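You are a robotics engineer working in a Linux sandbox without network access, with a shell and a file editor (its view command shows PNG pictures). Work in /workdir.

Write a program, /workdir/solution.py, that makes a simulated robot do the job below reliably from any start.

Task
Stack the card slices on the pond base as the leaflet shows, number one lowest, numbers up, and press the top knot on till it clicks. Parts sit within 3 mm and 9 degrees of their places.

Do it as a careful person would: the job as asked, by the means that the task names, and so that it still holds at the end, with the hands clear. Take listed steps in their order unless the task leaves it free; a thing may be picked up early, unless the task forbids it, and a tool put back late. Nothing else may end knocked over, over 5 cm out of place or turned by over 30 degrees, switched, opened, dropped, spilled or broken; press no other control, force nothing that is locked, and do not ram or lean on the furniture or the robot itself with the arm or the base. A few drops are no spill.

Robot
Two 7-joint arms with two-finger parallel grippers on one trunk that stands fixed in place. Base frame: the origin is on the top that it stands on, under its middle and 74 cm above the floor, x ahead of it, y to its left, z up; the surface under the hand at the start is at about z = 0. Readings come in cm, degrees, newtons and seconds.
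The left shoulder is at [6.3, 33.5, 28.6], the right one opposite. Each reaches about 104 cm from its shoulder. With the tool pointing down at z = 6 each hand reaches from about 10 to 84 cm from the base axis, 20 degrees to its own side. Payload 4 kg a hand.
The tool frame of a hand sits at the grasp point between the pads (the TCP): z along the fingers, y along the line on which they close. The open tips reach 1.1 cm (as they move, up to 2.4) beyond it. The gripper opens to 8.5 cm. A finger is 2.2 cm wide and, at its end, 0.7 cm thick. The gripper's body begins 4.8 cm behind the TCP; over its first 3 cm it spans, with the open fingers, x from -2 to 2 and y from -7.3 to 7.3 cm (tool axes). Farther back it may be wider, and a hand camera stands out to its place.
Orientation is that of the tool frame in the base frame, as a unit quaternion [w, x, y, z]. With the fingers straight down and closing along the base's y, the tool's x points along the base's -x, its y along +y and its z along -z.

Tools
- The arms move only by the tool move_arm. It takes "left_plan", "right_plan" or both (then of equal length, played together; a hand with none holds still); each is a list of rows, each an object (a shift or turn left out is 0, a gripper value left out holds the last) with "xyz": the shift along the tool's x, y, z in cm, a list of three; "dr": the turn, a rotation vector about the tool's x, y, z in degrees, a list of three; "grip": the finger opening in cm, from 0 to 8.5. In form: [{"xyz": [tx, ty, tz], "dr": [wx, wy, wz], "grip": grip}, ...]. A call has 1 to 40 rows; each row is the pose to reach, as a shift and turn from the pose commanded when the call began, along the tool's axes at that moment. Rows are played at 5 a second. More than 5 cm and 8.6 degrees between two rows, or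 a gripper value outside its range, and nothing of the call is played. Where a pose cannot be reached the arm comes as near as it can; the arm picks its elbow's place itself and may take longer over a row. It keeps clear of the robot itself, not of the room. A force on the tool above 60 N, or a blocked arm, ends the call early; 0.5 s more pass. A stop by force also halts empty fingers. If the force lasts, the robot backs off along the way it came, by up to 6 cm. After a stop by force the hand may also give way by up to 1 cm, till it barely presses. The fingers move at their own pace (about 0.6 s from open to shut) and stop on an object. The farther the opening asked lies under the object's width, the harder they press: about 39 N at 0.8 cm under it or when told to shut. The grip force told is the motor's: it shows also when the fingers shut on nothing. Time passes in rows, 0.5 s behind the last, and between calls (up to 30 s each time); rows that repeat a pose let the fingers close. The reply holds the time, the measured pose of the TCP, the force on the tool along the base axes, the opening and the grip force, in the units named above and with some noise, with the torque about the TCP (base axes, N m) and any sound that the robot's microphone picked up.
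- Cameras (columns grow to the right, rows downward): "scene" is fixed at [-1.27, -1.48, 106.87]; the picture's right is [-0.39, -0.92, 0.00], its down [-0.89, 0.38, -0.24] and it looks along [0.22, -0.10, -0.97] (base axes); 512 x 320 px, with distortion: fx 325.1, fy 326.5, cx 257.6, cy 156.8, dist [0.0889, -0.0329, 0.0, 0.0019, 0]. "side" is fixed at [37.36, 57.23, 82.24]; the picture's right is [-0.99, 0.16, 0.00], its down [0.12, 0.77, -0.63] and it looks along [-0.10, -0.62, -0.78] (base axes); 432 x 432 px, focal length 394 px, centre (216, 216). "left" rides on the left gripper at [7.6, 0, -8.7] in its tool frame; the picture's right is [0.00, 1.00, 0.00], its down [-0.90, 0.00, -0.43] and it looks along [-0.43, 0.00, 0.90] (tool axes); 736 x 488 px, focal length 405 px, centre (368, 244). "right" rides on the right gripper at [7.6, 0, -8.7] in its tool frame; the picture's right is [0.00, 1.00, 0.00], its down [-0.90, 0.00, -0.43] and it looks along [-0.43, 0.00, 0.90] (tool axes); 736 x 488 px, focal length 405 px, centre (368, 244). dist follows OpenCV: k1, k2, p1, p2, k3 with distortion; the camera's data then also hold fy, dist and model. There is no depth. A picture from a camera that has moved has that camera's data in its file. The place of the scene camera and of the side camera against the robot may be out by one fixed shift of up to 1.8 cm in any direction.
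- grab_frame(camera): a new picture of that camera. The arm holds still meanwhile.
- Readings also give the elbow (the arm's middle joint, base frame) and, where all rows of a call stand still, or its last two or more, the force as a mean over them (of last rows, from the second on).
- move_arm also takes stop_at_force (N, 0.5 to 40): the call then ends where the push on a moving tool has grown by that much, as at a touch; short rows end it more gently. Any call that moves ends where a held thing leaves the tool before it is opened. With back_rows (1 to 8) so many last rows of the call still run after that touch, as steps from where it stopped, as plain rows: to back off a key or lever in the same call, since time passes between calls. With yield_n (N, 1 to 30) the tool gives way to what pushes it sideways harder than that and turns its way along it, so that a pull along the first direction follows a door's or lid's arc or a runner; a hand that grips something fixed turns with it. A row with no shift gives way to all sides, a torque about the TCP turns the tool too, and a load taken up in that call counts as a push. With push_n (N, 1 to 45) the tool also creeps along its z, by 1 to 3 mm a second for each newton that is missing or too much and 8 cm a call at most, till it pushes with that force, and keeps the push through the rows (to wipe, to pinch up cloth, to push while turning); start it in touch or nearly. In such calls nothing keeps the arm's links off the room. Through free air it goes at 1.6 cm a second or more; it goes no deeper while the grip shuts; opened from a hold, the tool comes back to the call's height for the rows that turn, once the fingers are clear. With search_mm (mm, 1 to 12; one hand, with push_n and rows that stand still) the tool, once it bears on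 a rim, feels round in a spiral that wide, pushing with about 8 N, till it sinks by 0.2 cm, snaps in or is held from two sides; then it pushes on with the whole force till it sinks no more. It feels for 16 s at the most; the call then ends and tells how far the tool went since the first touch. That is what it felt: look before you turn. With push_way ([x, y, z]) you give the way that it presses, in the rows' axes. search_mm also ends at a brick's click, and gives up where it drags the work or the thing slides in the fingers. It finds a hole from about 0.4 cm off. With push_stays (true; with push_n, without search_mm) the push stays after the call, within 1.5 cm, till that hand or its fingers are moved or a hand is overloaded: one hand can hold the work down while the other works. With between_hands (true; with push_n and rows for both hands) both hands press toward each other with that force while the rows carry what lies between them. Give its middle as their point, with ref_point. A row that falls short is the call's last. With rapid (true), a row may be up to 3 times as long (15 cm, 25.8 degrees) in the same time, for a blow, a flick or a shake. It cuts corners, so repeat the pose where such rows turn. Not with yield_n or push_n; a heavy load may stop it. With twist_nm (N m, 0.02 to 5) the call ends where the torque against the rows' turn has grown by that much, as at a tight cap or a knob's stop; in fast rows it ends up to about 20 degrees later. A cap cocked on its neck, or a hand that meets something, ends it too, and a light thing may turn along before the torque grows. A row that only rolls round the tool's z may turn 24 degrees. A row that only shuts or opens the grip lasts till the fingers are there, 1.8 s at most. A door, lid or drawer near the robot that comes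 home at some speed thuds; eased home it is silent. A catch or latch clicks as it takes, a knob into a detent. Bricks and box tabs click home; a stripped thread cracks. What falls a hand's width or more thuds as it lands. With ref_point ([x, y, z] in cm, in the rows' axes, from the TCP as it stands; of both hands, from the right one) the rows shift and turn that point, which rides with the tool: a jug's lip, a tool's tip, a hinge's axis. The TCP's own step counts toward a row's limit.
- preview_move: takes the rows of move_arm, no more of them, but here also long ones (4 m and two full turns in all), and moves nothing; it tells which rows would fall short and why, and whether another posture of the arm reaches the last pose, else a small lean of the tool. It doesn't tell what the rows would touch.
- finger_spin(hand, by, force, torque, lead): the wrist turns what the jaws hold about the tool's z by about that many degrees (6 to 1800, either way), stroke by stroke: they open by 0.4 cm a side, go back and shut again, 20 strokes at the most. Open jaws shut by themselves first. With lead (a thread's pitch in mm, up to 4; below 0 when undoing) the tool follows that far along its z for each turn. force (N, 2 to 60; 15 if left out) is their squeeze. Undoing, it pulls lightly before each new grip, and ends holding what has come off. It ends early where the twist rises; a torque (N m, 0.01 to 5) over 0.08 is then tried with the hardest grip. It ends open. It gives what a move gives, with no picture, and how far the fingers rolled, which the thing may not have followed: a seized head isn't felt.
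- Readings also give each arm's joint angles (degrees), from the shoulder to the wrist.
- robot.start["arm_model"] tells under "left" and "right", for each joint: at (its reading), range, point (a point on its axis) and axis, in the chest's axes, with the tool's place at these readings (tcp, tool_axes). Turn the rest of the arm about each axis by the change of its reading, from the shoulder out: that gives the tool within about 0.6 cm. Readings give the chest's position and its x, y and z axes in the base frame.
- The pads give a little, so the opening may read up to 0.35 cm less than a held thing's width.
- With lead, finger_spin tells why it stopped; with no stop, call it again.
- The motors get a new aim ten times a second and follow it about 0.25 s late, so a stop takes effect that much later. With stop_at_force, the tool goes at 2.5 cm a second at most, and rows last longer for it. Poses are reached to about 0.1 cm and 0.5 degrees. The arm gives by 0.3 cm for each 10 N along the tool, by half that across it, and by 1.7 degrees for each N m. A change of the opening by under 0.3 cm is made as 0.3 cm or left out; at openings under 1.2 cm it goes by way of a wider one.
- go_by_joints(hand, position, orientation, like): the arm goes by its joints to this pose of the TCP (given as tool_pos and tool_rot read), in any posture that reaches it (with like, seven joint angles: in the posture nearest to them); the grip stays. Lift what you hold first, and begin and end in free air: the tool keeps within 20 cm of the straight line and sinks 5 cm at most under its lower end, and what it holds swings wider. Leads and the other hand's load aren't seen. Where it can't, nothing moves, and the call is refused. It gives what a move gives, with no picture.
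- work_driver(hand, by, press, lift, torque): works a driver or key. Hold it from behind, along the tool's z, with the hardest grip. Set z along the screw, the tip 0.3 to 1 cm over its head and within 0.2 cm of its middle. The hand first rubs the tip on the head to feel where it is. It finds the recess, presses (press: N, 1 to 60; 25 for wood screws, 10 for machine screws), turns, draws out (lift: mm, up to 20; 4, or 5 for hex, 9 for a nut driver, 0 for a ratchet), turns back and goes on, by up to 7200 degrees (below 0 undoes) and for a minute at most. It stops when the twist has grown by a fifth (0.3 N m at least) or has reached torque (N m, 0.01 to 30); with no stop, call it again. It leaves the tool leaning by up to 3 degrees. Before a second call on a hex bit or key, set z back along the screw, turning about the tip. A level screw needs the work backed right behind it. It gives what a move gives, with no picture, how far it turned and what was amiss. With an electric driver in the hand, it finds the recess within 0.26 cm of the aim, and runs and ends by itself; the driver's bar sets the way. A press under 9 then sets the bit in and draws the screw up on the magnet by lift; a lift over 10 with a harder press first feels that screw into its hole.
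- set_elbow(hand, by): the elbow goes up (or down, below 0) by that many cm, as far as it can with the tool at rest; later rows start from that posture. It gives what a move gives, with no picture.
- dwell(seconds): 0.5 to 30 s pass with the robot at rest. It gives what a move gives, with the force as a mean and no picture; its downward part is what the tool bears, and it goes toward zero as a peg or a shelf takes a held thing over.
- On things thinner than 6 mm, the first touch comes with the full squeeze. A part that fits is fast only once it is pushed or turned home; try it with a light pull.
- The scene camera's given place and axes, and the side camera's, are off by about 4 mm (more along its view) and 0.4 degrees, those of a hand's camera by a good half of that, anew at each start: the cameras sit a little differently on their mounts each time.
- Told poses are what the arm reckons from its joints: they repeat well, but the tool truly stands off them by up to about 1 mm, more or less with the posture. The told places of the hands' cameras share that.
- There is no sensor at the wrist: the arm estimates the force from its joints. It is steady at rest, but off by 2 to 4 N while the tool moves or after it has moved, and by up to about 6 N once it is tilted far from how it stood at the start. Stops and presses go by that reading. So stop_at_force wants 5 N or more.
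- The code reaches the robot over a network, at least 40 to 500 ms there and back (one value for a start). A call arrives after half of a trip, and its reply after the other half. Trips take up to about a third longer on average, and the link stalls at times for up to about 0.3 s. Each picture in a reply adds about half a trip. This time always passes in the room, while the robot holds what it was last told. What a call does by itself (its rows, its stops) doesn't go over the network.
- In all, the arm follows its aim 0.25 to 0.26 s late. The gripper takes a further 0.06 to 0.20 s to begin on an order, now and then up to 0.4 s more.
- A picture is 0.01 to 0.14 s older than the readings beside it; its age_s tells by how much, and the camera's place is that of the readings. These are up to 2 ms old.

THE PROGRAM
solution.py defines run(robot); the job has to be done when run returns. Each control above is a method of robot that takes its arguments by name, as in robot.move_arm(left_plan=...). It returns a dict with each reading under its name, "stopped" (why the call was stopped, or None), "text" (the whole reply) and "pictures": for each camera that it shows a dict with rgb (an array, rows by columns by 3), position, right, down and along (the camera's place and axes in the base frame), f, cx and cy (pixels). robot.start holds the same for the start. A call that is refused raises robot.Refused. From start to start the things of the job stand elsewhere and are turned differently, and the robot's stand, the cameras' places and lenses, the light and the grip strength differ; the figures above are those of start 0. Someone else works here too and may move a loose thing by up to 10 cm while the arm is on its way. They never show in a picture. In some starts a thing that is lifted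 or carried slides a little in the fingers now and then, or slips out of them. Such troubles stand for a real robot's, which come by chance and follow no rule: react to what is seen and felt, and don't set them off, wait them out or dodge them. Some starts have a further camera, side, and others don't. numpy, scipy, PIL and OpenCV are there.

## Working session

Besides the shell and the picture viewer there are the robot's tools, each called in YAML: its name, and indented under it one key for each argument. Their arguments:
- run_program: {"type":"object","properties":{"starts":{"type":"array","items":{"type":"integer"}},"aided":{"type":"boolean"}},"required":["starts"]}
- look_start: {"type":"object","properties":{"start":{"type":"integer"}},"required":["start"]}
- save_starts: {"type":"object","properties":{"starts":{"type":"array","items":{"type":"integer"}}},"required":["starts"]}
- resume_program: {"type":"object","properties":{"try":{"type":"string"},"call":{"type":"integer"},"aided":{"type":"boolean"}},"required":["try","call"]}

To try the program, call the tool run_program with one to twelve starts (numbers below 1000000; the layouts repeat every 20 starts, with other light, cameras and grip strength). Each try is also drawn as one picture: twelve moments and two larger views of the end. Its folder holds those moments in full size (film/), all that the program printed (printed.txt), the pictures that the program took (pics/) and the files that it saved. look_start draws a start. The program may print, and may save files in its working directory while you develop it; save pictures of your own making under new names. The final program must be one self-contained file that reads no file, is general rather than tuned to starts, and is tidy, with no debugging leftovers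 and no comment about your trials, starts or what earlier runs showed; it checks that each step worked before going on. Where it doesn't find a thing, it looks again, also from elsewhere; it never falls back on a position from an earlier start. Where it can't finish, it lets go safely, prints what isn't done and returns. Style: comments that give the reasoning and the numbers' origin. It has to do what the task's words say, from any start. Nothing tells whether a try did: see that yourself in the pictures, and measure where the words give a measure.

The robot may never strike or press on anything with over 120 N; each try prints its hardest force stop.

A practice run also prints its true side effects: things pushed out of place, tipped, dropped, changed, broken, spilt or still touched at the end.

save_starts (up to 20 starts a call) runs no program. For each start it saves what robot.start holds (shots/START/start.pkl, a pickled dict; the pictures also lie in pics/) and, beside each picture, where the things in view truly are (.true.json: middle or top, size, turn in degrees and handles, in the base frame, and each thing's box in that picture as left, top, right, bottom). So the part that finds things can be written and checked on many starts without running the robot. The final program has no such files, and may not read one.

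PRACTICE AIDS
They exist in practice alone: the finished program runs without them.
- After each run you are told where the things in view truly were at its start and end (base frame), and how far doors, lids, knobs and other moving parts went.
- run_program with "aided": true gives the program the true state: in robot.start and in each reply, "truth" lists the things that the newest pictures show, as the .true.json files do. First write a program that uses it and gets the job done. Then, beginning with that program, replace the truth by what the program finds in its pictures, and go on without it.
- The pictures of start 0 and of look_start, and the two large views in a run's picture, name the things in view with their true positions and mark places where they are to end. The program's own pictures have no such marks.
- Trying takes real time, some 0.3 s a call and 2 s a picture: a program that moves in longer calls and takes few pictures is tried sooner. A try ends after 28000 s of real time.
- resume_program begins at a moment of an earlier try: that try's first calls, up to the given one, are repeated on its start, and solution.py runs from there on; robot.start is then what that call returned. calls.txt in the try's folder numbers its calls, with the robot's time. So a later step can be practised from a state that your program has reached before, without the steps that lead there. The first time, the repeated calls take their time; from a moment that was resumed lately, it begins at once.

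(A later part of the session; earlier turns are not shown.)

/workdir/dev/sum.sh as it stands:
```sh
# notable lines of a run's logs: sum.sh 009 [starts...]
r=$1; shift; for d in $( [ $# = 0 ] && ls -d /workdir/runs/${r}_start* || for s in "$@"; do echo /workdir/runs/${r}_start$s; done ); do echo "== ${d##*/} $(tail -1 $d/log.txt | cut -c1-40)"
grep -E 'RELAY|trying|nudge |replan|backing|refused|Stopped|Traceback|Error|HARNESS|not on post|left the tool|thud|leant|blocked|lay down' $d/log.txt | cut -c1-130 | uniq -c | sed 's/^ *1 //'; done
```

```bash
cd /workdir; bash dev/sum.sh 010 | grep -v 'thud\|slipped\|refused'; grep -h TRUE runs/010_start*/log.txt | cut -c1-170
```

```text
== 010_start10 END calls 617 t 1023.0 cpu 145.51197344
  lay down [24.   16.3   1.01] tilt 0 lean 5
  [50] HARNESS drops 1
[54 t=84] PLAN 1 right RELAY at [27.29  7.66  3.16] cost 1.2 lean 21/20
  lay down [40.01 -6.7   1.  ] tilt 0 lean 20
[94 t=142] PLAN 2 right RELAY at [ 48.15 -20.29   0.92] cost 11.3 lean 5/0
  lay down [39.92 -6.6   1.64] tilt 14 lean 0
  [105] HARNESS drops 2
  backing off 0.2731399289778233
[151 t=238] PLAN 3 left RELAY at [ 20.29 -17.06   0.92] cost 0.6 lean 10/10
  lay down [40.   -5.4   1.02] tilt 0 lean 10
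  [162] HARNESS drops 3
[167 t=264] PLAN 3 right RELAY at [ 20.29 -16.68   0.93] cost 1.2 lean 20/20
[171 t=274] PLAN 3 left RELAY at [ 20.44 -16.94   0.93] cost 0.0 lean 0/0
  lay down [40.   -5.4   1.03] tilt 0 lean 0
  [277] HARNESS drops 6
  [341] HARNESS drops 7
  nudge right [36.41 -1.65  3.6 ] [36.41 -6.95  3.6 ]
  nudge right [ 33.96 -11.96   3.6 ] [37.71 -8.21  3.6 ]
[360 t=597] PLAN 7 right RELAY at [39.62 -6.26  1.94] cost 3.9 lean 64/55
  lay down [35.68 15.    5.09] tilt 57 lean 60
slice 9: it caught on the post; trying again
  [479] HARNESS drops 10
  [535] HARNESS drops 11
[586 t=960] PLAN 13 right RELAY at [46.57 -0.89  2.4 ] cost 2.4 lean 0/30
  replan 1.00 moved 1.38 42.1
== 010_start21 END calls 443 t 610.2 cpu 56.248305706
  [34] HARNESS drops 1
  [84] HARNESS drops 3
  [231] HARNESS drops 8
  [256] HARNESS drops 9
  [300] HARNESS drops 10
  [393] HARNESS drops 13
[397 t=537] PLAN 13 left RELAY at [47.72  2.63  2.48] cost 2.3 lean 15/20
  lay down [40.01 18.9   1.94] tilt 92 lean 20
== 010_start22 END calls 278 t 397.2 cpu 80.524800924
  [102] HARNESS drops 4
slice 4: the post is not seen where it was; trying again
  backing off 0.4907567852576657
  [202] HARNESS drops 6
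  [246] HARNESS drops 7
  [255] not on post
  replan 0.79 moved 0.59 90.1
Stopped, since no hand can get at slice 7. Not put on: slice 7, slice 8, slice 9, slice 10, slice 11, slice 12, the top knot.
== 010_start24 END calls 523 t 756.6 cpu 78.005840802
  [32] HARNESS drops 1
  [76] HARNESS drops 2
  [217] HARNESS drops 6
  [261] HARNESS drops 7
  [328] HARNESS drops 9
  [422] HARNESS drops 12
[450 t=643] PLAN 13 left RELAY at [54.23 10.83  0.9 ] cost 3.7 lean 0/0
  lay down [39.25 10.8   1.9 ] tilt 91 lean 0
  [485] HARNESS drops 13
== 010_start28 END calls 575 t 746.9 cpu 89.28626735
  [59] HARNESS drops 2
  [116] HARNESS drops 4
      4 slice 4: the post is not seen where it was; trying again
  [270] HARNESS drops 6
  [361] HARNESS drops 7
  [453] HARNESS drops 10
  [498] HARNESS drops 11
== 010_start31 END calls 448 t 623.6 cpu 62.419220694
  [35] HARNESS drops 1
  backing off 0.3129907954424748
  [189] HARNESS drops 7
  [216] HARNESS drops 8
  lay down [35.   30.    1.01] tilt 0 lean 20
  [285] HARNESS drops 10
  [363] HARNESS drops 12
  [372] not on post
  [414] HARNESS drops 13
[418 t=562] PLAN 13 left RELAY at [41.35 27.11  2.43] cost 2.7 lean 0/35
  replan 0.98 moved 1.12 37.7
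== 010_start32 END calls 463 t 673.1 cpu 88.186795418
  [104] HARNESS drops 4
  [153] HARNESS drops 6
  [196] HARNESS drops 7
  [313] HARNESS drops 11
  [322] not on post
  replan 0.99 moved 0.33 2.6
[405 t=570] PLAN 13 left RELAY at [53.46 -1.44  0.88] cost 4.2 lean 15/10
  [413] HARNESS drops 13
[419 t=593] PLAN 13 left RELAY at [56.39  2.    0.89] cost 7.3 lean 30/0
  lay down [40.03 31.1   1.88] tilt 90 lean 0
== 010_start9 END calls 245 t 360.7 cpu 49.264788834
  [81] HARNESS drops 3
  [156] HARNESS drops 6
  nudge left [41.71 13.47  3.6 ] [37.97 17.22  3.6 ]
  nudge left [39.85 16.33  3.6 ] [36.1  20.08  3.6 ]
  nudge left [38.09 19.66  3.6 ] [34.34 23.4   3.6 ]
  nudge left [34.19 22.41  3.6 ] [32.16 27.31  3.6 ]
  nudge left [38.51 32.86  3.6 ] [33.61 30.84  3.6 ]
  nudge left [35.82 30.95  3.6 ] [30.92 28.92  3.6 ]
  nudge left [36.19 23.64  3.6 ] [31.29 25.66  3.6 ]
  nudge left [32.1  25.23  3.83] [27.2  27.26  3.83]
  nudge left [30.05 31.19  3.83] [25.15 29.17  3.83]
[225 t=330] PLAN 6 right RELAY at [18.98 28.57  1.94] cost 3.0 lean 50/70
  nudge right [19.74 23.99  3.6 ] [23.49 27.73  3.6 ]
Stopped, since slice 6 would not go on. Not put on: slice 6, slice 7, slice 8, slice 9, slice 10, slice 11, slice 12, the top knot
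TRUE 1:3.6/-90/0 2:4.6/-90/0 3:5.6/-90/0 4:6.6/-90/0 5:7.6/-89/0 6:8.6/-90/0 7:9.6/-90/0 8:10.6/-90/0 9:11.5/-90/0 10:12.5/-90/0 11:13.5/-90/0 12:14.5/-89/0 13:16.4/40/0
TRUE 1:3.6/-91/0 2:4.6/-90/0 3:5.6/-90/0 4:6.6/-91/0 5:7.6/-90/0 6:8.6/-90/0 7:9.6/-90/0 8:10.6/-90/0 9:11.5/-91/0 10:12.5/-91/0 11:13.5/-90/0 12:14.5/-90/0 13:16.4/102/0
TRUE 1:3.6/-90/0 2:4.6/-90/0 3:5.6/-90/0 4:6.6/-90/0 5:7.6/-90/0 6:8.6/-89/0 7:3.6/-68/0 8:1.4/-90/0 9:1.4/-145/0 10:0.5/-81/0 11:1.0/-29/14 12:1.4/-110/0 13:1.8/59/88
TRUE 1:3.6/-90/0 2:4.6/-90/0 3:5.6/-90/0 4:6.6/-90/0 5:7.6/-90/0 6:8.6/-90/0 7:9.6/-90/0 8:10.6/-90/0 9:11.5/-90/0 10:12.5/-89/0 11:13.5/-90/0 12:14.5/-90/0 13:16.4/-99/0
TRUE 1:3.6/-90/0 2:4.6/-90/0 3:5.6/-90/0 4:6.6/-90/0 5:7.6/-90/0 6:8.6/-90/0 7:9.6/-89/0 8:10.6/-89/0 9:11.5/-88/0 10:12.5/-90/0 11:13.5/-90/0 12:14.5/-91/0 13:16.4/-51/0
TRUE 1:3.6/-90/0 2:4.6/-90/0 3:5.6/-89/0 4:6.6/-89/0 5:7.6/-89/0 6:8.6/-89/0 7:9.6/-87/0 8:10.6/-90/0 9:11.5/-90/0 10:12.5/-90/0 11:13.5/-90/0 12:14.5/-90/0 13:16.4/25/0
TRUE 1:3.6/-90/0 2:4.6/-90/0 3:5.6/-91/0 4:6.6/-89/0 5:7.6/-89/0 6:8.6/-89/0 7:9.6/-89/0 8:10.6/-89/0 9:11.5/-90/0 10:12.5/-90/0 11:13.5/-90/0 12:14.5/-90/0 13:16.4/-116/
TRUE 1:3.6/-90/0 2:4.6/-90/0 3:5.6/-90/0 4:6.6/-89/0 5:7.6/-89/0 6:1.4/-22/180 7:1.0/119/19 8:1.4/-90/0 9:1.1/-26/12 10:1.4/92/0 11:1.4/-19/0 12:1.2/98/29 13:0.9/-107/88
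```

```bash
cd /workdir; ls; wc -l parts/*; ls runs 2>/dev/null | tail -30; cat dev/mk.sh dev/sum.sh dev/hooks.py
```

```text
dev
parts
pics
runs
shots
solution.py
start0
tmp
   96 parts/10_geom.py
  151 parts/20_kit.py
  321 parts/30_view.py
  309 parts/40_find.py
  159 parts/50_world.py
  259 parts/60_arm.py
  253 parts/70_plan.py
  434 parts/80_job.py
 1982 total
007_start3
007_start9
008_start0
008_start10
008_start15
008_start16
008_start17
008_start18
008_start4
008_start5
008_start7
008_start9
009_start0
009_start10
009_start13
009_start16
009_start19
009_start5
009_start6
009_start7
009_start8
009_start9
010_start10
010_start21
010_start22
010_start24
010_start28
010_start31
010_start32
010_start9
cd /workdir; (cat parts/*.py dev/hooks.py; echo "$1") > solution.py; python3 -m pyflakes solution.py 2>/dev/null | head; python3 -c "import solution"
# notable lines of a run's logs: sum.sh 009 [starts...]
r=$1; shift; for d in $( [ $# = 0 ] && ls -d /workdir/runs/${r}_start* || for s in "$@"; do echo /workdir/runs/${r}_start$s; done ); do echo "== ${d##*/} $(tail -1 $d/log.txt | cut -c1-40)"
grep -E 'RELAY|trying|nudge |replan|backing|refused|Stopped|Traceback|Error|HARNESS|not on post|left the tool|thud|leant|blocked|lay down' $d/log.txt | cut -c1-130 | uniq -c | sed 's/^ *1 //'; done
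# debugging hooks, appended to the parts in the development build
import sys,pickle,traceback,time
np.set_printoptions(precision=2,suppress=True,linewidth=200)
NUM={(7.4,4.0):1,(9.4,5.2):2,(10.8,5.8):3,(11.8,5.6):4,(12.0,4.8):5,(11.9,3.6):6,(3.0,3.0):7,(3.8,3.8):8,(6.2,4.5):9,(4.8,4.8):10,(4.4,4.4):11,(3.3,3.3):12,(1.8,1.8):13,(42.0,19.3):'L',(66.0,31.0):'B',(17.6,12.8):'P'}
class Rec:
    def __init__(s,robot):
        s.r=robot;s.log=[];s.start=robot.start;s.Refused=robot.Refused;s.truth={};s.n=0;s.t=0;s.eat(robot.start)
    def eat(s,rep):
        for t in rep.get('truth',[]):
            k=NUM.get(tuple(t['size'][:2]))
            if k: s.truth[k]=t
        s.t=rep.get('time_s',s.t)
    def __getattr__(s,n):
        f=getattr(s.r,n)
        def g(**k):
            s.n+=1
            hit=harness(s,n,k)
            rep=f(**k)
            if hit: rep['stopped']='the held thing left the tool (harness)'
            pass; s.eat(rep); s.log.append((s.n,n,k,rep))
            msg=[l for l in rep['text'].split(']]')[-1].split('\n') if l.strip() and not l.startswith('stops so far')]+[l for l in rep['text'].split('\n') if 'leant' in l]
            if n=='preview_move' and 'fall short' in rep['text']: print('    [%d preview]'%s.n,rep['text'].split('(',1)[1][:70])
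            if n!='grab_frame' and n!='preview_move' and msg: print('    [%d %s]'%(s.n,n),' | '.join(m[:75] for m in msg))
            return rep
        return g
REC=None; JOB=None; DROP=0.0
_init=Job.__init__
def _keep(self,robot):
    global JOB,RNG; _init(self,robot); JOB=self; RNG=np.random.default_rng(int(robot.start['pictures']['scene']['rgb'].sum())%100000)
Job.__init__=_keep
DROPS={}
def harness(s,n,k):
    arm=JOB.arm
    if n!='move_arm' or not arm.load or not DROP: return False
    rows=k.get(arm.side+'_plan')
    if not rows or 'grip' in rows[0] or 'push_n' in k or DROPS.get(arm.load,0)>=1: return False
    if RNG.random()>DROP*min(len(rows)/(40 if 'stop_at_force' in k else 12),1): return False
    i=int(RNG.integers(len(rows))); rows[i]['grip']=min(arm.opening+.5,8.5); del rows[i+2:]
    DROPS[arm.load]=DROPS.get(arm.load,0)+1
    print('  [%d] HARNESS drops %d'%(s.n,arm.load)); return True
def _true(k,T):
    t=REC.truth.get(k)
    if not t: return ''
    xs=np.concatenate(solids_of(k)); c=apply(T,(xs.min(0)+xs.max(0))/2)
    return 'err %s yaw %.1f tilt %.1f/%.1f'%(c-t['centre'],wrap(yaw_of(T)-t['yaw']),tilt_of(T),t.get('tilt',0))
def dbg_world(job):
    w=job.world; print('base',w.base[:3,3],round(yaw_of(w.base),1),'leaflet',w.leaflet[:2,3],'board',w.board[:2,3])
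    for k in sorted(w.parts): print('  part',k,w.parts[k][:3,3],'%.2f'%job.trust[k],_true(k,w.parts[k]))
def dbg_plan(job,k,p,final):
    pk=job.world.parts[k]@p.grasp.tool
    print('[%d t=%.0f] PLAN %d %s %s at %s cost %.1f lean %.0f/%.0f'%(REC.n,REC.t,k,p.arm.side,'' if final else 'RELAY',job.world.parts[k][:3,3],p.grasp.cost,180-tilt_of(pk),180-tilt_of(p.target@p.grasp.tool)))
def dbg_part(job,k,T,merit): print('  [%d] refit merit %.2f'%(REC.n,merit),T[:3,3],'tilt %.1f'%tilt_of(T),_true(k,T))
def dbg_held(job,arm,f):
    D=f.pose@inv(arm.held); c=middle_of(arm.load)
    print('  [%d] held q %.2f seen %s shift'%(REC.n,quality(f),f.seen),apply(f.pose,c)-apply(arm.held,c),'turn',np.degrees(rotvec(D[:3,:3])),'open %.2f'%arm.opening,_true(arm.load,arm.real@f.pose))
def dbg_base(job,f):
    t=REC.truth.get('P'); top=apply(f.pose,PEG_TOP*UP); e=''
    if t: e='err %s'%(top-apply(pose(t['centre'])@turn('z',t['yaw']),(-POND[3],0,7.6)))
    print('  [%d] base q %.2f'%(REC.n,quality(f)),f.seen,'moved',top-apply(job.world.base,PEG_TOP*UP),'yaw %.1f'%yaw_of(f.pose),e)
def dbg_post(job,k,T):
    if T is None: print('  [%d] not on post'%REC.n)
    else: print('  [%d] on post'%REC.n,(inv(job.world.seat(k))@T)[:3,3],'%.1f'%gap(job.world.seat(k),T)[1],'true',REC.truth[k]['centre'] if k in REC.truth else '')
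def dbg_thread(job,arm,above): print('  [%d] above off'%REC.n,(arm.real-above)[:3,3],'%.2f'%gap(arm.real,above)[1],'force',arm.force,'q',arm.joints.round())
_run=run
def run(robot):
    global REC
    out=sys.stdout; sys.stdout=open('log.txt','w',buffering=1); REC=Rec(robot)
    try: _run(REC)
    except Exception: traceback.print_exc(file=sys.stdout)
    finally:
        print('TRUE',' '.join('%s:%s/%d/%d'%(k,REC.truth[k]['centre'][2],REC.truth[k]['yaw'],REC.truth[k].get('tilt',0)) for k in range(1,14) if k in REC.truth))
        print('END calls',REC.n,'t',REC.t,'cpu',time.process_time())
        pickle.dump((REC.start,REC.log),open('log.pkl','wb'))
```

```bash
cd /workdir; cat parts/10_geom.py parts/20_kit.py parts/30_view.py
```

```text
import contextlib
import copy
import heapq
import itertools

import cv2
import numpy as np
from scipy.spatial import cKDTree
from scipy.spatial.transform import Rotation

# --------------------------------------------------------------------------
# Geometry. Lengths are in cm, angles in degrees, poses are 4 x 4 matrices.
# --------------------------------------------------------------------------

UP = np.array([0.0, 0.0, 1.0])


def pose(p=(0, 0, 0), rot=np.eye(3)):
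    T = np.eye(4)
    T[:3, :3], T[:3, 3] = rot, p
    return T


def shift(x=0.0, y=0.0, z=0.0):
    return pose((x, y, z))


def turn(axis, degrees):
    """A turn about the x, y or z axis."""
    i, j = {"x": (1, 2), "y": (2, 0), "z": (0, 1)}[axis]
    c, s = np.cos(np.radians(degrees)), np.sin(np.radians(degrees))
    T = np.eye(4)
    T[i, i], T[i, j], T[j, i], T[j, j] = c, -s, s, c
    return T


def rotation(vector):
    """The matrix of a rotation vector in radians."""
    return cv2.Rodrigues(np.asarray(vector, float))[0]


def rotvec(rot):
    return Rotation.from_matrix(rot).as_rotvec()


def inv(T):
    return pose(-T[:3, :3].T @ T[:3, 3], T[:3, :3].T)


def apply(T, points):
    return np.asarray(points) @ T[:3, :3].T + T[:3, 3]


def unit(v):
    return v / np.maximum(np.linalg.norm(v, axis=-1, keepdims=True), 1e-9)


def gap(A, B):
    """Distance and angle between two poses."""
    cos = (np.trace(A[:3, :3].T @ B[:3, :3]) - 1) / 2
    return np.linalg.norm(A[:3, 3] - B[:3, 3]), np.degrees(np.arccos(np.clip(cos, -1, 1)))


def tilt_of(T):
    return np.degrees(np.arccos(np.clip(T[2, 2], -1, 1)))


def yaw_of(T):
    return np.degrees(np.arctan2(T[1, 0], T[0, 0]))


def wrap(degrees):
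    return (degrees + 180) % 360 - 180


def between(A, B, share):
    """The pose that far along the straight way from A to B."""
    rot = A[:3, :3] @ rotation(share * rotvec(A[:3, :3].T @ B[:3, :3]))
    return pose(A[:3, 3] + share * (B[:3, 3] - A[:3, 3]), rot)


def ring(a, b, z=0.0, x=0.0, n=48):
    """Points on a level ellipse with half axes a and b, anticlockwise."""
    t = np.arange(n) * 2 * np.pi / n
    return np.c_[x + a * np.cos(t), b * np.sin(t), np.full(n, z)]


def rectangle(a, b, z=0.0):
    return np.array([[a, -b, z], [a, b, z], [-a, b, z], [-a, -b, z]], float)


DOWN = np.diag([-1.0, 1.0, -1.0, 1.0])  # fingers down, camera on the robot's side


def hand_pose(p, yaw, pitch=0.0):
    return pose(p) @ turn("z", yaw) @ turn("y", pitch) @ DOWN

# --------------------------------------------------------------------------
# The kit, measured in close pictures. A part's frame has its origin on the
# post's axis in the part's underside, z up and x towards the duck's tail.
# --------------------------------------------------------------------------

THICK = 1.0                          # of every slice
SQUARE, ROUND, HOLE_GAP = 0.54, 0.445, 3.6  # half side, radius, distance of the holes
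# Body slices: the oval's middle and half axes, and the tail's tip (0: no tail).
BODY = {1: (2.3, 3.7, 2.0, 0), 2: (2.4, 4.7, 2.6, 0), 3: (2.6, 5.4, 2.9, 0),
        4: (2.7, 5.5, 2.8, 9.0), 5: (2.7, 5.1, 2.4, 9.6), 6: (2.5, 4.4, 1.8, 10.0)}
DISC = {7: 1.5, 8: 1.9, 9: 2.3, 10: 2.4, 11: 2.2, 12: 1.65}  # radii
TAIL_RADIUS = 0.3
NECK, BEAK, EYES, KNOT = 7, 9, 10, 13  # the neck is red, the other slices are yellow
SLICES, PARTS = range(1, KNOT), range(1, KNOT + 1)
TURN_OVER = shift(z=THICK) @ turn("x", 180)
BEAK_SHAPE = (1.4, 1.1, 0.85, -2.55)   # half axes, height and middle of the beak's oval
KNOT_RADIUS, KNOT_SHOULDER, KNOT_TIP, KNOT_HEIGHT = 0.88, 1.42, 0.32, 2.2
# The base's frame lies in the pond's top, at the foot of the square post.
POND = (8.8, 6.4, 2.2, 2.8)          # half axes, thickness and middle
POST, POST_HEIGHT, CHAMFER = 0.5, 12.1, 0.38
PEG, PEG_TOP = 0.34, 13.1
DOWEL, DOWEL_TOP = 0.39, 6.0
BOARD = (15.5, 33.0, 0.9)            # half sides and thickness
# The leaflet's frame lies in the middle of its front foot, with x away from the reader.
LEAFLET_HALF, LEAFLET_FOOT, LEAFLET_HEIGHT, LEAFLET_LEAN, LEAFLET_DEPTH = 21.0, 0.5, 26.5, 30.0, 19.3


def slice_rim(number):
    """The outline of a slice's underside."""
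    if number in DISC:
        return ring(DISC[number], DISC[number])
    middle, a, b, tip = BODY[number]
    points = ring(a, b, x=middle, n=96)
    if tip:
        points = np.r_[points, ring(TAIL_RADIUS, TAIL_RADIUS, x=tip - TAIL_RADIUS, n=16)]
    return points[cv2.convexHull(points[:, :2].astype(np.float32), returnPoints=False)[:, 0]]


def spaced(loop, step):
    """Points at even steps round a closed loop."""
    loop = np.r_[loop, loop[:1]]
    way = np.r_[0, np.cumsum(np.linalg.norm(np.diff(loop, axis=0), axis=1))]
    at = np.linspace(0, way[-1], int(np.ceil(way[-1] / step)), endpoint=False)
    return np.stack([np.interp(at, way, column) for column in loop.T], 1)


def outwards(loop):
    """The normals of a level loop that runs anticlockwise."""
    return unit(np.cross(np.roll(loop, -1, 0) - np.roll(loop, 1, 0), UP))


RIM = {number: slice_rim(number) for number in SLICES}
POND_RIM = ring(POND[0], POND[1], 0, POND[3], 96)
ARROW = np.array([[-5.0, 0, 0], [-3.0, 1.0, 0], [-3.0, -1.0, 0]])  # printed on the pond


def knot_solid():
    return np.r_[ring(KNOT_RADIUS, KNOT_RADIUS), ring(KNOT_RADIUS, KNOT_RADIUS, KNOT_SHOULDER),
                 ring(KNOT_TIP, KNOT_TIP, KNOT_HEIGHT)]


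def beak_solid():
    a, b, height, middle = BEAK_SHAPE
    return np.r_[ring(a, b, 0, middle, 24), ring(a, b, height, middle, 24)]


def solids_of(number):
    """A part as convex solids, each given by its corners."""
    if number == KNOT:
        return [knot_solid()]
    plate = np.r_[RIM[number], RIM[number] + THICK * UP]
    return [plate, beak_solid()] if number == BEAK else [plate]


def post_solids():
    """The square post, the peg on it and the dowel; their ends are chamfered."""
    post = np.r_[rectangle(POST, POST), rectangle(POST, POST, POST_HEIGHT - CHAMFER),
                 rectangle(POST - 0.11, POST - 0.11, POST_HEIGHT)]
    peg = np.r_[ring(PEG, PEG, POST_HEIGHT, n=24), ring(PEG, PEG, PEG_TOP - 0.13, n=24),
                ring(PEG - 0.13, PEG - 0.13, PEG_TOP, n=24)]
    dowel = np.r_[ring(DOWEL, DOWEL, 0, HOLE_GAP, 24), ring(DOWEL, DOWEL, DOWEL_TOP - CHAMFER, HOLE_GAP, 24),
                  ring(DOWEL - 0.14, DOWEL - 0.14, DOWEL_TOP, HOLE_GAP, 24)]
    return [post, peg, dowel]


def pond_solid():
    return np.r_[POND_RIM, POND_RIM - POND[2] * UP]


def leaflet_face(height=LEAFLET_HEIGHT):
    """The corners of the printed sheet, up to that height."""
    back = (height - LEAFLET_FOOT) * np.tan(np.radians(LEAFLET_LEAN))
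    return np.array([[0, LEAFLET_HALF, LEAFLET_FOOT], [0, -LEAFLET_HALF, LEAFLET_FOOT],
                     [back, -LEAFLET_HALF, height], [back, LEAFLET_HALF, height]])


def leaflet_solid():
    return np.r_[leaflet_face(), rectangle(LEAFLET_DEPTH / 2, LEAFLET_HALF) + [LEAFLET_DEPTH / 2, 0, 0]]


def middle_of(number):
    return np.array([BODY[number][0] if number in BODY else 0.0, 0.0,
                     KNOT_HEIGHT / 2 if number == KNOT else THICK / 2])


def centre_of(number, T):
    return apply(T, middle_of(number))


def face_up(T):
    return T if T[2, 2] > 0 else T @ TURN_OVER


# --------------------------------------------------------------------------
# The hand, in the tool frame: from the robot's description and from pictures
# of one hand taken by the other.
# --------------------------------------------------------------------------

PAD_HALF, PAD_LENGTH, PAD_THICK, PAD_RUBBER = 1.1, 3.75, 0.65, 0.145
FULL_OPEN = 8.5
UPPER_ARM, FOREARM, WRIST = 42.08, 31.43, 30.95  # from the arm model's joint axes
MOUNT = pose((7.6, 0, -8.7), np.array([[0, 1, 0], [-0.9028, 0, -0.4301], [-0.4301, 0, 0.9028]]).T)


def tip_reach(opening):
    """How far the finger tips stand beyond the TCP: each finger swings on a 5.7 cm link."""
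    return np.sqrt(5.7**2 - (opening / 2 - 0.57)**2) - 3.27


def block(low, high):
    """The 8 corners of a solid between two rectangles, each (x0, x1, y0, y1, z)."""
    return np.array([[r[i], r[2 + j], r[4]] for r in (low, high) for i in (0, 1) for j in (0, 1)], float)


def finger_blocks(opening):
    h, t, w = opening / 2, tip_reach(opening), PAD_HALF
    one = [block((-w, w, h, h + PAD_THICK, t), (-w, w, h, h + PAD_THICK, t - 0.6)),
           block((-w, w, h, h + 1.35, t - 0.6), (-w, w, h, h + 1.45, t - 3.6)),
           block((-1.4, 1.4, h, h + 1.6, t - 3.6), (-1.5, 1.5, h, h + 3.3, t - 4.4)),
           block((-1.5, 1.5, h, h + 3.3, t - 4.4), (-1.9, 1.9, 0.3 + 0.12 * h, 6.8 + 0.12 * h, -7.2))]
    return one + [b * [1, -1, 1] for b in one]


HAND_BODY = [block((-1.8, 1.8, -2.4, 2.4, -4.9), (-2.0, 2.0, -4.4, 4.4, -7.2)),      # palm
             block((-2.0, 2.0, -7.2, 7.2, -7.2), (-2.0, 2.0, -7.2, 7.2, -8.8)),      # knuckles
             block((-2.0, 2.0, -4.4, 4.4, -8.8), (-3.8, 3.8, -3.8, 3.8, -10.1)),
             block((-3.8, 3.8, -3.8, 3.8, -10.1), (-4.8, 4.8, -4.8, 4.8, -35.0)),    # wrist
             block((-5.5, -3.0, -1.8, 1.8, -8.4), (-5.5, -3.0, -1.8, 1.8, -12.4)),   # plug
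             block((6.6, 9.9, -1.5, 1.5, -8.2), (3.8, 9.9, -1.5, 1.5, -13.0)),       # camera
             block((0.0, 7.4, -4.7, 4.7, -13.7), (0.0, 7.4, -4.7, 4.7, -17.3))]      # the arm's own sensor head

# --------------------------------------------------------------------------
# Seeing: known shapes are fitted to the edges in the hand cameras' pictures.
# Colours wash out under the lamps, but edges stay where they are.
# --------------------------------------------------------------------------

class View:
    """A hand camera's picture, with the camera's place corrected by the arm's calibration."""

    def __init__(self, picture, mount, opening):
        self.mount = mount
        self.image = picture["rgb"].astype(np.float32)
        self.size = np.array(self.image.shape[1::-1])
        self.f = picture["f"]
        self.centre = np.array([picture["cx"], picture["cy"]]) - 0.5  # pixel 0 spans 0 to 1
        told = pose(picture["position"], np.c_[picture["right"], picture["down"], picture["along"]])
        self.tool = told @ inv(MOUNT)
        self.camera = self.tool @ mount
        self.eye = self.camera[:3, 3]
        self.opening = opening
        self.hidden = self.cover([apply(self.tool, b) for b in finger_blocks(opening)])

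    def from_tool(self):
        """The same picture with the tool frame for its world: a held part stands still in it."""
        view = copy.copy(self)
        view.tool, view.camera, view.eye = np.eye(4), self.mount, self.mount[:3, 3]
        view.hidden = view.cover(finger_blocks(self.opening))
        return view

    def project(self, points):
        local = (points - self.eye) @ self.camera[:3, :3]
        return self.f * local[..., :2] / np.maximum(local[..., 2:], 0.3) + self.centre

    def ray(self, pixel):
        return unit(self.camera[:3, :3] @ np.r_[(pixel - self.centre) / self.f, 1])

    def cast(self, pixels, height):
        """Where the pixels' rays meet a level plane."""
        pixels = np.asarray(pixels, float)
        rays = np.concatenate([(pixels - self.centre) / self.f, np.ones_like(pixels[..., :1])], -1)
        rays = rays @ self.camera[:3, :3].T
        return self.eye + rays * (height - self.eye[2]) / np.minimum(rays[..., 2:], -1e-3)

    def scale(self, point):
        """Pixels per cm at a point."""
        return self.f / max((point - self.eye) @ self.camera[:3, 2], 1.0)

    def cover(self, solids, margin=2):
        """The pixels that convex solids cover."""
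        mask = np.zeros(self.image.shape[:2], np.uint8)
        for solid in solids:
            depth = (solid - self.eye) @ self.camera[:3, 2] - 1.0  # what is nearer than 1 cm is cut off
            ahead, behind = solid[depth > 0], solid[depth <= 0]
            if len(ahead):
                share = depth[depth > 0, None] / (depth[depth > 0, None] - depth[depth <= 0])
                cuts = ahead[:, None] + share[..., None] * (behind - ahead[:, None])
                hull = cv2.convexHull(np.round(self.project(np.r_[ahead, cuts.reshape(-1, 3)])).astype(np.int32))
                cv2.fillConvexPoly(mask, hull, 1)
                cv2.polylines(mask, [hull], True, 1, 2 * margin)
        return mask

    def without(self, solids):
        view = copy.copy(self)
        view.hidden = self.hidden | self.cover(solids)
        return view

    def shows(self, pixels, mask=None):
        """Which pixels lie in the picture and outside a mask (by default: the hidden ones)."""
        index = np.round(pixels).astype(int)
        inner = np.clip(index, 3, self.size - 4)
        mask = self.hidden if mask is None else mask
        return (index == inner).all(-1) & (mask[inner[..., 1], inner[..., 0]] == 0)

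    def sample(self, pixels, image=None):
        image = self.image if image is None else image
        flat = pixels.reshape(-1, pixels.shape[-2], 2).astype(np.float32)
        values = cv2.remap(image, flat, None, cv2.INTER_LINEAR, borderMode=cv2.BORDER_REPLICATE)
        return values.reshape(pixels.shape[:-1] + image.shape[2:])


class Edge:
    """Points along an edge, with its normals in the picture, from the thing outwards."""

    def __init__(self, points, normals, kind, weight=1.0):
        self.points, self.normals, self.kind, self.weight = points, normals, kind, weight

    def where(self, keep):
        return Edge(self.points[keep], self.normals[keep], self.kind, self.weight)


def along_loop(view, loop, kind, hole=False, weight=1.0, most=110):
    """Points some 3 pixels apart round a closed loop, sparing its sharp corners."""
    pixels = view.project(loop)
    steps = np.roll(pixels, -1, 0) - pixels
    lengths = np.linalg.norm(steps, axis=1) + 1e-9
    ends = np.cumsum(lengths)
    count = int(np.clip(ends[-1] / 3, 12, most))
    at = (np.arange(count) + 0.5) * ends[-1] / count
    i = np.searchsorted(ends, at)
    rest = ends[i] - at
    points = np.roll(loop, -1, 0)[i] + (rest / lengths[i])[:, None] * (loop - np.roll(loop, -1, 0))[i]
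    area = np.sum(pixels[:, 0] * steps[:, 1] - pixels[:, 1] * steps[:, 0])
    normals = (steps / lengths[:, None])[:, ::-1] * [1, -1] * np.sign(area) * (-1 if hole else 1)
    sharp = np.sum(normals * np.roll(normals, -1, 0), 1) < 0.6
    clear = ~(sharp[i] & (rest < 1.5)) & ~(sharp[i - 1] & (lengths[i] - rest < 1.5))
    return Edge(points, normals[i], kind, weight).where(clear)


def silhouette(view, solid, kind, **options):
    corners = cv2.convexHull(view.project(solid).astype(np.float32), returnPoints=False)[:, 0]
    return along_loop(view, solid[corners], kind, **options)


def outside(view, edge, solids):
    """The part of an edge that other solids don't cover."""
    keep = np.ones(len(edge.points), bool)
    pixels = view.project(edge.points)
    for solid in solids:
        hull = cv2.convexHull(view.project(solid).astype(np.float32))[:, 0]
        normals = unit((np.roll(hull, -1, 0) - hull)[:, ::-1] * [1, -1])
        keep &= (pixels @ normals.T - np.sum(hull * normals, 1)).max(1) > 2
    return edge.where(keep)


FACE_COLOURS = {"yellow face": np.float32([1, 0, 0]), "red face": np.float32([1, -1, 0])}


def edge_strength(profiles, kind):
    """How much each place on the colour profiles across an edge looks like that kind of edge."""
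    smooth = (profiles[:, :-2] + profiles[:, 1:-1] + profiles[:, 2:]) / 3
    inner, outer = smooth[:, :-4], smooth[:, 4:]
    step = outer - inner
    red, green, blue = step[..., 0], step[..., 1], step[..., 2]
    size = np.linalg.norm(step, axis=-1)
    if kind in FACE_COLOURS:   # out of a slice's lit face: nothing near has much more of its colour
        lit = np.maximum(inner @ FACE_COLOURS[kind], 0)
        lit = lit / (lit.max(1, keepdims=True) + 1)
        return size * lit**2 * np.clip(1 - 2.5 * (step @ FACE_COLOURS[kind]) / (size + 1), 0, 1)
    if kind == "warm":   # out of yellow card or bare wood
        return np.maximum(blue - red, 0)
    if kind == "orange":
        return np.maximum(green + 0.3 * blue - red, 0) * 1.5
    if kind == "cool":   # out of the blue pond, the green board or the white leaflet
        return np.maximum(red - blue, 0)
    if kind == "pond":   # out of the pond's lit top, the bluest thing there is
        return np.maximum(-blue, 0)
    if kind == "dark":
        return np.maximum(red + green + blue, 0) / 2
    if kind == "light":
        return np.maximum(-red - green - blue, 0) / 2
    return size


def find_edge(view, edge, reach):
    """Look along the normals, up to reach pixels. Gives the offsets and how clear each is."""
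    half = int(np.ceil(2 * reach)) + 4
    offsets = np.arange(-half, half + 1) / 2
    pixels = view.project(edge.points)[:, None] + edge.normals[:, None] * offsets[:, None]
    side = edge.normals[:, None, ::-1] * [0.7, -0.7]
    strength = edge_strength((view.sample(pixels + side) + view.sample(pixels - side)) / 2, edge.kind)
    offsets = offsets[3:-3]
    before, middle, after = strength[:, :-2], strength[:, 1:-1], strength[:, 2:]
    peaks = np.where((middle >= before) & (middle > after), middle, 0)
    best = np.argmax(np.sqrt(peaks) * np.exp(-0.5 * (offsets[1:-1] / reach)**2), 1)
    before, peak, after = (a[np.arange(len(best)), best] for a in (before, peaks, after))
    fine = (before - after) / np.minimum(2 * (before + after - 2 * peak), -1e-6)
    # Grain alone makes steps of up to 6 grey levels; from 25 on an edge is beyond doubt.
    return offsets[1:-1][best] + np.clip(fine, -0.5, 0.5) / 2, np.clip((peak - 6) / 19, 0, 1)


class Fit:
    """A fitted pose. Score: the share of the edges in view that were found in their place."""

    def __init__(self, T, score, seen):
        self.pose, self.score, self.seen = T, score, seen


def fit(edges_of, T, views, spread, reach=0.4, rounds=6, expected=None, pivot=(0, 0, 0)):
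    """Move the pose T until the edges that edges_of(view, T) gives lie on those in the views.

    spread: how far the pose may be from the expected one, as three shifts (cm) and three
    turns (degrees) along and about the base axes, or those of a matrix given with them.
    reach: how far (cm) the first round looks. The last ones look 2 pixels far.
    """
    expected = T if expected is None else expected
    spread, axes = spread if len(spread) == 2 else (spread, np.eye(3))
    prior = np.kron(np.eye(2), axes.T) / np.r_[spread[:3], np.radians(spread[3:])][:, None]
    for stage in range(rounds + 1):
        centre = apply(T, pivot)
        off = np.r_[apply(expected, pivot) - centre, rotvec(expected[:3, :3] @ T[:3, :3].T)]
        normal, right = prior.T @ prior, prior.T @ prior @ off
        scores, seen = [], []
        for view in views:
            first = max(reach * view.scale(centre), 2.0)
            pixels = first * (2 / first)**min(1, stage / max(rounds - 1, 1))
            found = shown = total = 1e-6
            for edge in edges_of(view, T):
                total += edge.weight * len(edge.points)
                edge = edge.where(view.shows(view.project(edge.points)))
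                if not len(edge.points):
                    continue
                offset, clear = find_edge(view, edge, pixels)
                shown += edge.weight * len(offset)
                found += edge.weight * np.sum(clear / (1 + (offset / 0.9)**4))
                local = (edge.points - view.eye) @ view.camera[:3, :3]
                slope = np.c_[edge.normals, -np.sum(edge.normals * local[:, :2], 1) / local[:, 2]]
                slope = (slope * view.f / local[:, 2:]) @ view.camera[:3, :3].T
                rows = np.c_[slope, np.cross(edge.points - centre, slope)]
                # Far offsets count less (Cauchy). Neighbours share their errors, hence the 1 / 4.
                weight = edge.weight * clear / (1 + (offset / (0.35 * pixels))**2) / (0.35 * pixels)**2 / 4
                normal = normal + rows.T @ (rows * weight[:, None])
                right = right + rows.T @ (weight * offset)
            scores.append(found / shown)
            seen.append(shown / total)
        if stage < rounds:
            step = np.linalg.solve(normal, right)
            T = pose(centre + step[:3], rotation(step[3:])) @ pose(-centre) @ T
    return Fit(T, np.array(scores), np.array(seen))


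def facing(T, eye):
    """A slice's pose, turned over if the eye sees its underside. But for the number, both sides look alike."""
    return T if apply(inv(T), eye)[2] > THICK / 2 else T @ TURN_OVER


def slice_edges(number, plain=False, shaded=False):
    """A slice's rim, its wall's foot where that shows and, unless plain, its holes and beak.

    Shaded by the hand, the face may be darker than the wall, so any edge will do there.
    """
    rim = RIM[number]
    holes = [rectangle(SQUARE, SQUARE, THICK)]
    if number in BODY:
        holes.append(ring(ROUND, ROUND, THICK, HOLE_GAP, 24))
    top, wall = ("any", "any") if shaded else ("red face", "orange") if number == NECK else ("yellow face", "warm")

    def edges_of(view, T):
        seen = facing(T, view.eye)
        face, under = apply(seen, rim + THICK * UP), apply(seen, rim)
        foot = outside(view, along_loop(view, under, wall, weight=0.3), [face])
        edges = [along_loop(view, face, top)]
        if not plain:
            edges += [along_loop(view, apply(seen, hole), top, hole=True, weight=1.5) for hole in holes]
        if number == BEAK and not plain:
            beak = apply(T, beak_solid())
            foot = outside(view, foot, [beak])
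            edges.append(outside(view, silhouette(view, beak, "orange", weight=0.5), [face, under]))
        return edges + [foot]
    return edges_of


def knot_edges(view, T):
    return [silhouette(view, apply(T, knot_solid()), "orange")]


def edges_in_hand(number):
    return knot_edges if number == KNOT else slice_edges(number, shaded=True)


def base_edges(stack):
    """The edges of the base that show, with the first so many slices on it."""
    def edges_of(view, T):
        post, peg, dowel = (apply(T, s) for s in post_solids())
        pile = [apply(T @ shift(z=(n - 1) * THICK), s) for n in SLICES[:stack] for s in solids_of(n)]
        level = apply(T, UP * stack * THICK)[2]
        from_above = view.eye[2] > level + 3
        pond = along_loop(view, apply(T, POND_RIM), "pond", most=160)
        edges = [outside(view, pond, [post, peg, dowel] + pile)]
        tip = silhouette(view, peg, "any", weight=1.5)
        edges.append(outside(view, tip, [post] if from_above else [post] + pile))
        for solid, others in ((post, [peg]), (dowel, [post, peg])):
            edge = outside(view, silhouette(view, solid, "any", most=160), others)
            edges.append(edge.where(edge.points[:, 2] > level + 0.5))
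        if not from_above:
            for solid in pile[-3:]:
                edges.append(outside(view, silhouette(view, solid, "any"), [s for s in pile if s is not solid] + [peg]))
        elif stack:
            top = T @ shift(z=(stack - 1) * THICK)
            edges.append(outside(view, slice_edges(stack, shaded=True)(view, top)[0], [post, peg]))
        return edges
    return edges_of


def board_edges(view, T):
    return [along_loop(view, apply(T, spaced(rectangle(*BOARD), 2.0)), "cool", most=300)]


def leaflet_edges(view, T):
    """The sheet's lower edge and the lower halves of its sides."""
    edge = along_loop(view, apply(T, spaced(leaflet_face(13.0), 2.0)), "cool", most=300)
    return [edge.where(edge.points[:, 2] < 12.0)]


def finger_edges(view, T):
    """The edges of both pads that the hand's own camera sees."""
    h, t, w = view.opening / 2, tip_reach(view.opening), PAD_HALF
    root, metal, back = t - PAD_LENGTH, h + PAD_RUBBER, h + PAD_THICK
    # From, to, a direction out of the first-named side, and what that side is.
    lines = [((-w, h, root + 0.2), (-w, h, t - 0.5), (-1, 0, 0), "dark", 20),
             ((0.6, h, t), (-0.6, h, t), (0, 0, 1), "dark", 10),
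             ((w - 0.25, h, t), (w - 0.25, back - 0.15, t), (0, 0, 1), "dark", 6),
             ((w, metal, root + 0.2), (w, metal, t - 0.5), (0, -1, 0), "light", 20),
             ((w, back, root + 0.2), (w, back, t - 1.2), (0, 1, 0), "light", 16),
             ((w, metal + 0.1, root), (w, back - 0.1, root), (0, 0, -1), "light", 6)]
    edges = []
    for mirror in ([1, 1, 1], [1, -1, 1]):
        for start, end, out, kind, count in lines:
            points = np.linspace(start, end, count)
            pixels, beyond = (view.project(apply(T, p * mirror)) for p in (points, points + 0.01 * np.array(out)))
            normal = unit((pixels[-1] - pixels[0])[::-1] * [1, -1])
            normal = normal * np.sign(normal @ (beyond[0] - pixels[0]))
            edges.append(Edge(apply(T, points * mirror), np.tile(normal, (count, 1)), kind))
    return edges


def camera_mount(picture, opening):
    """Where a hand's camera really sits, from where it sees the fingers. It is told to about 2 mm and 0.25 degrees."""
    view = View(picture, MOUNT, opening).from_tool()
    view.hidden[:] = 0
    found = fit(finger_edges, np.eye(4), [view], (0.2, 0.2, 0.2, 0.25, 0.25, 0.25), 0.45, 10, pivot=MOUNT[:3, 3])
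    return inv(found.pose) @ MOUNT, found.score[0]
```

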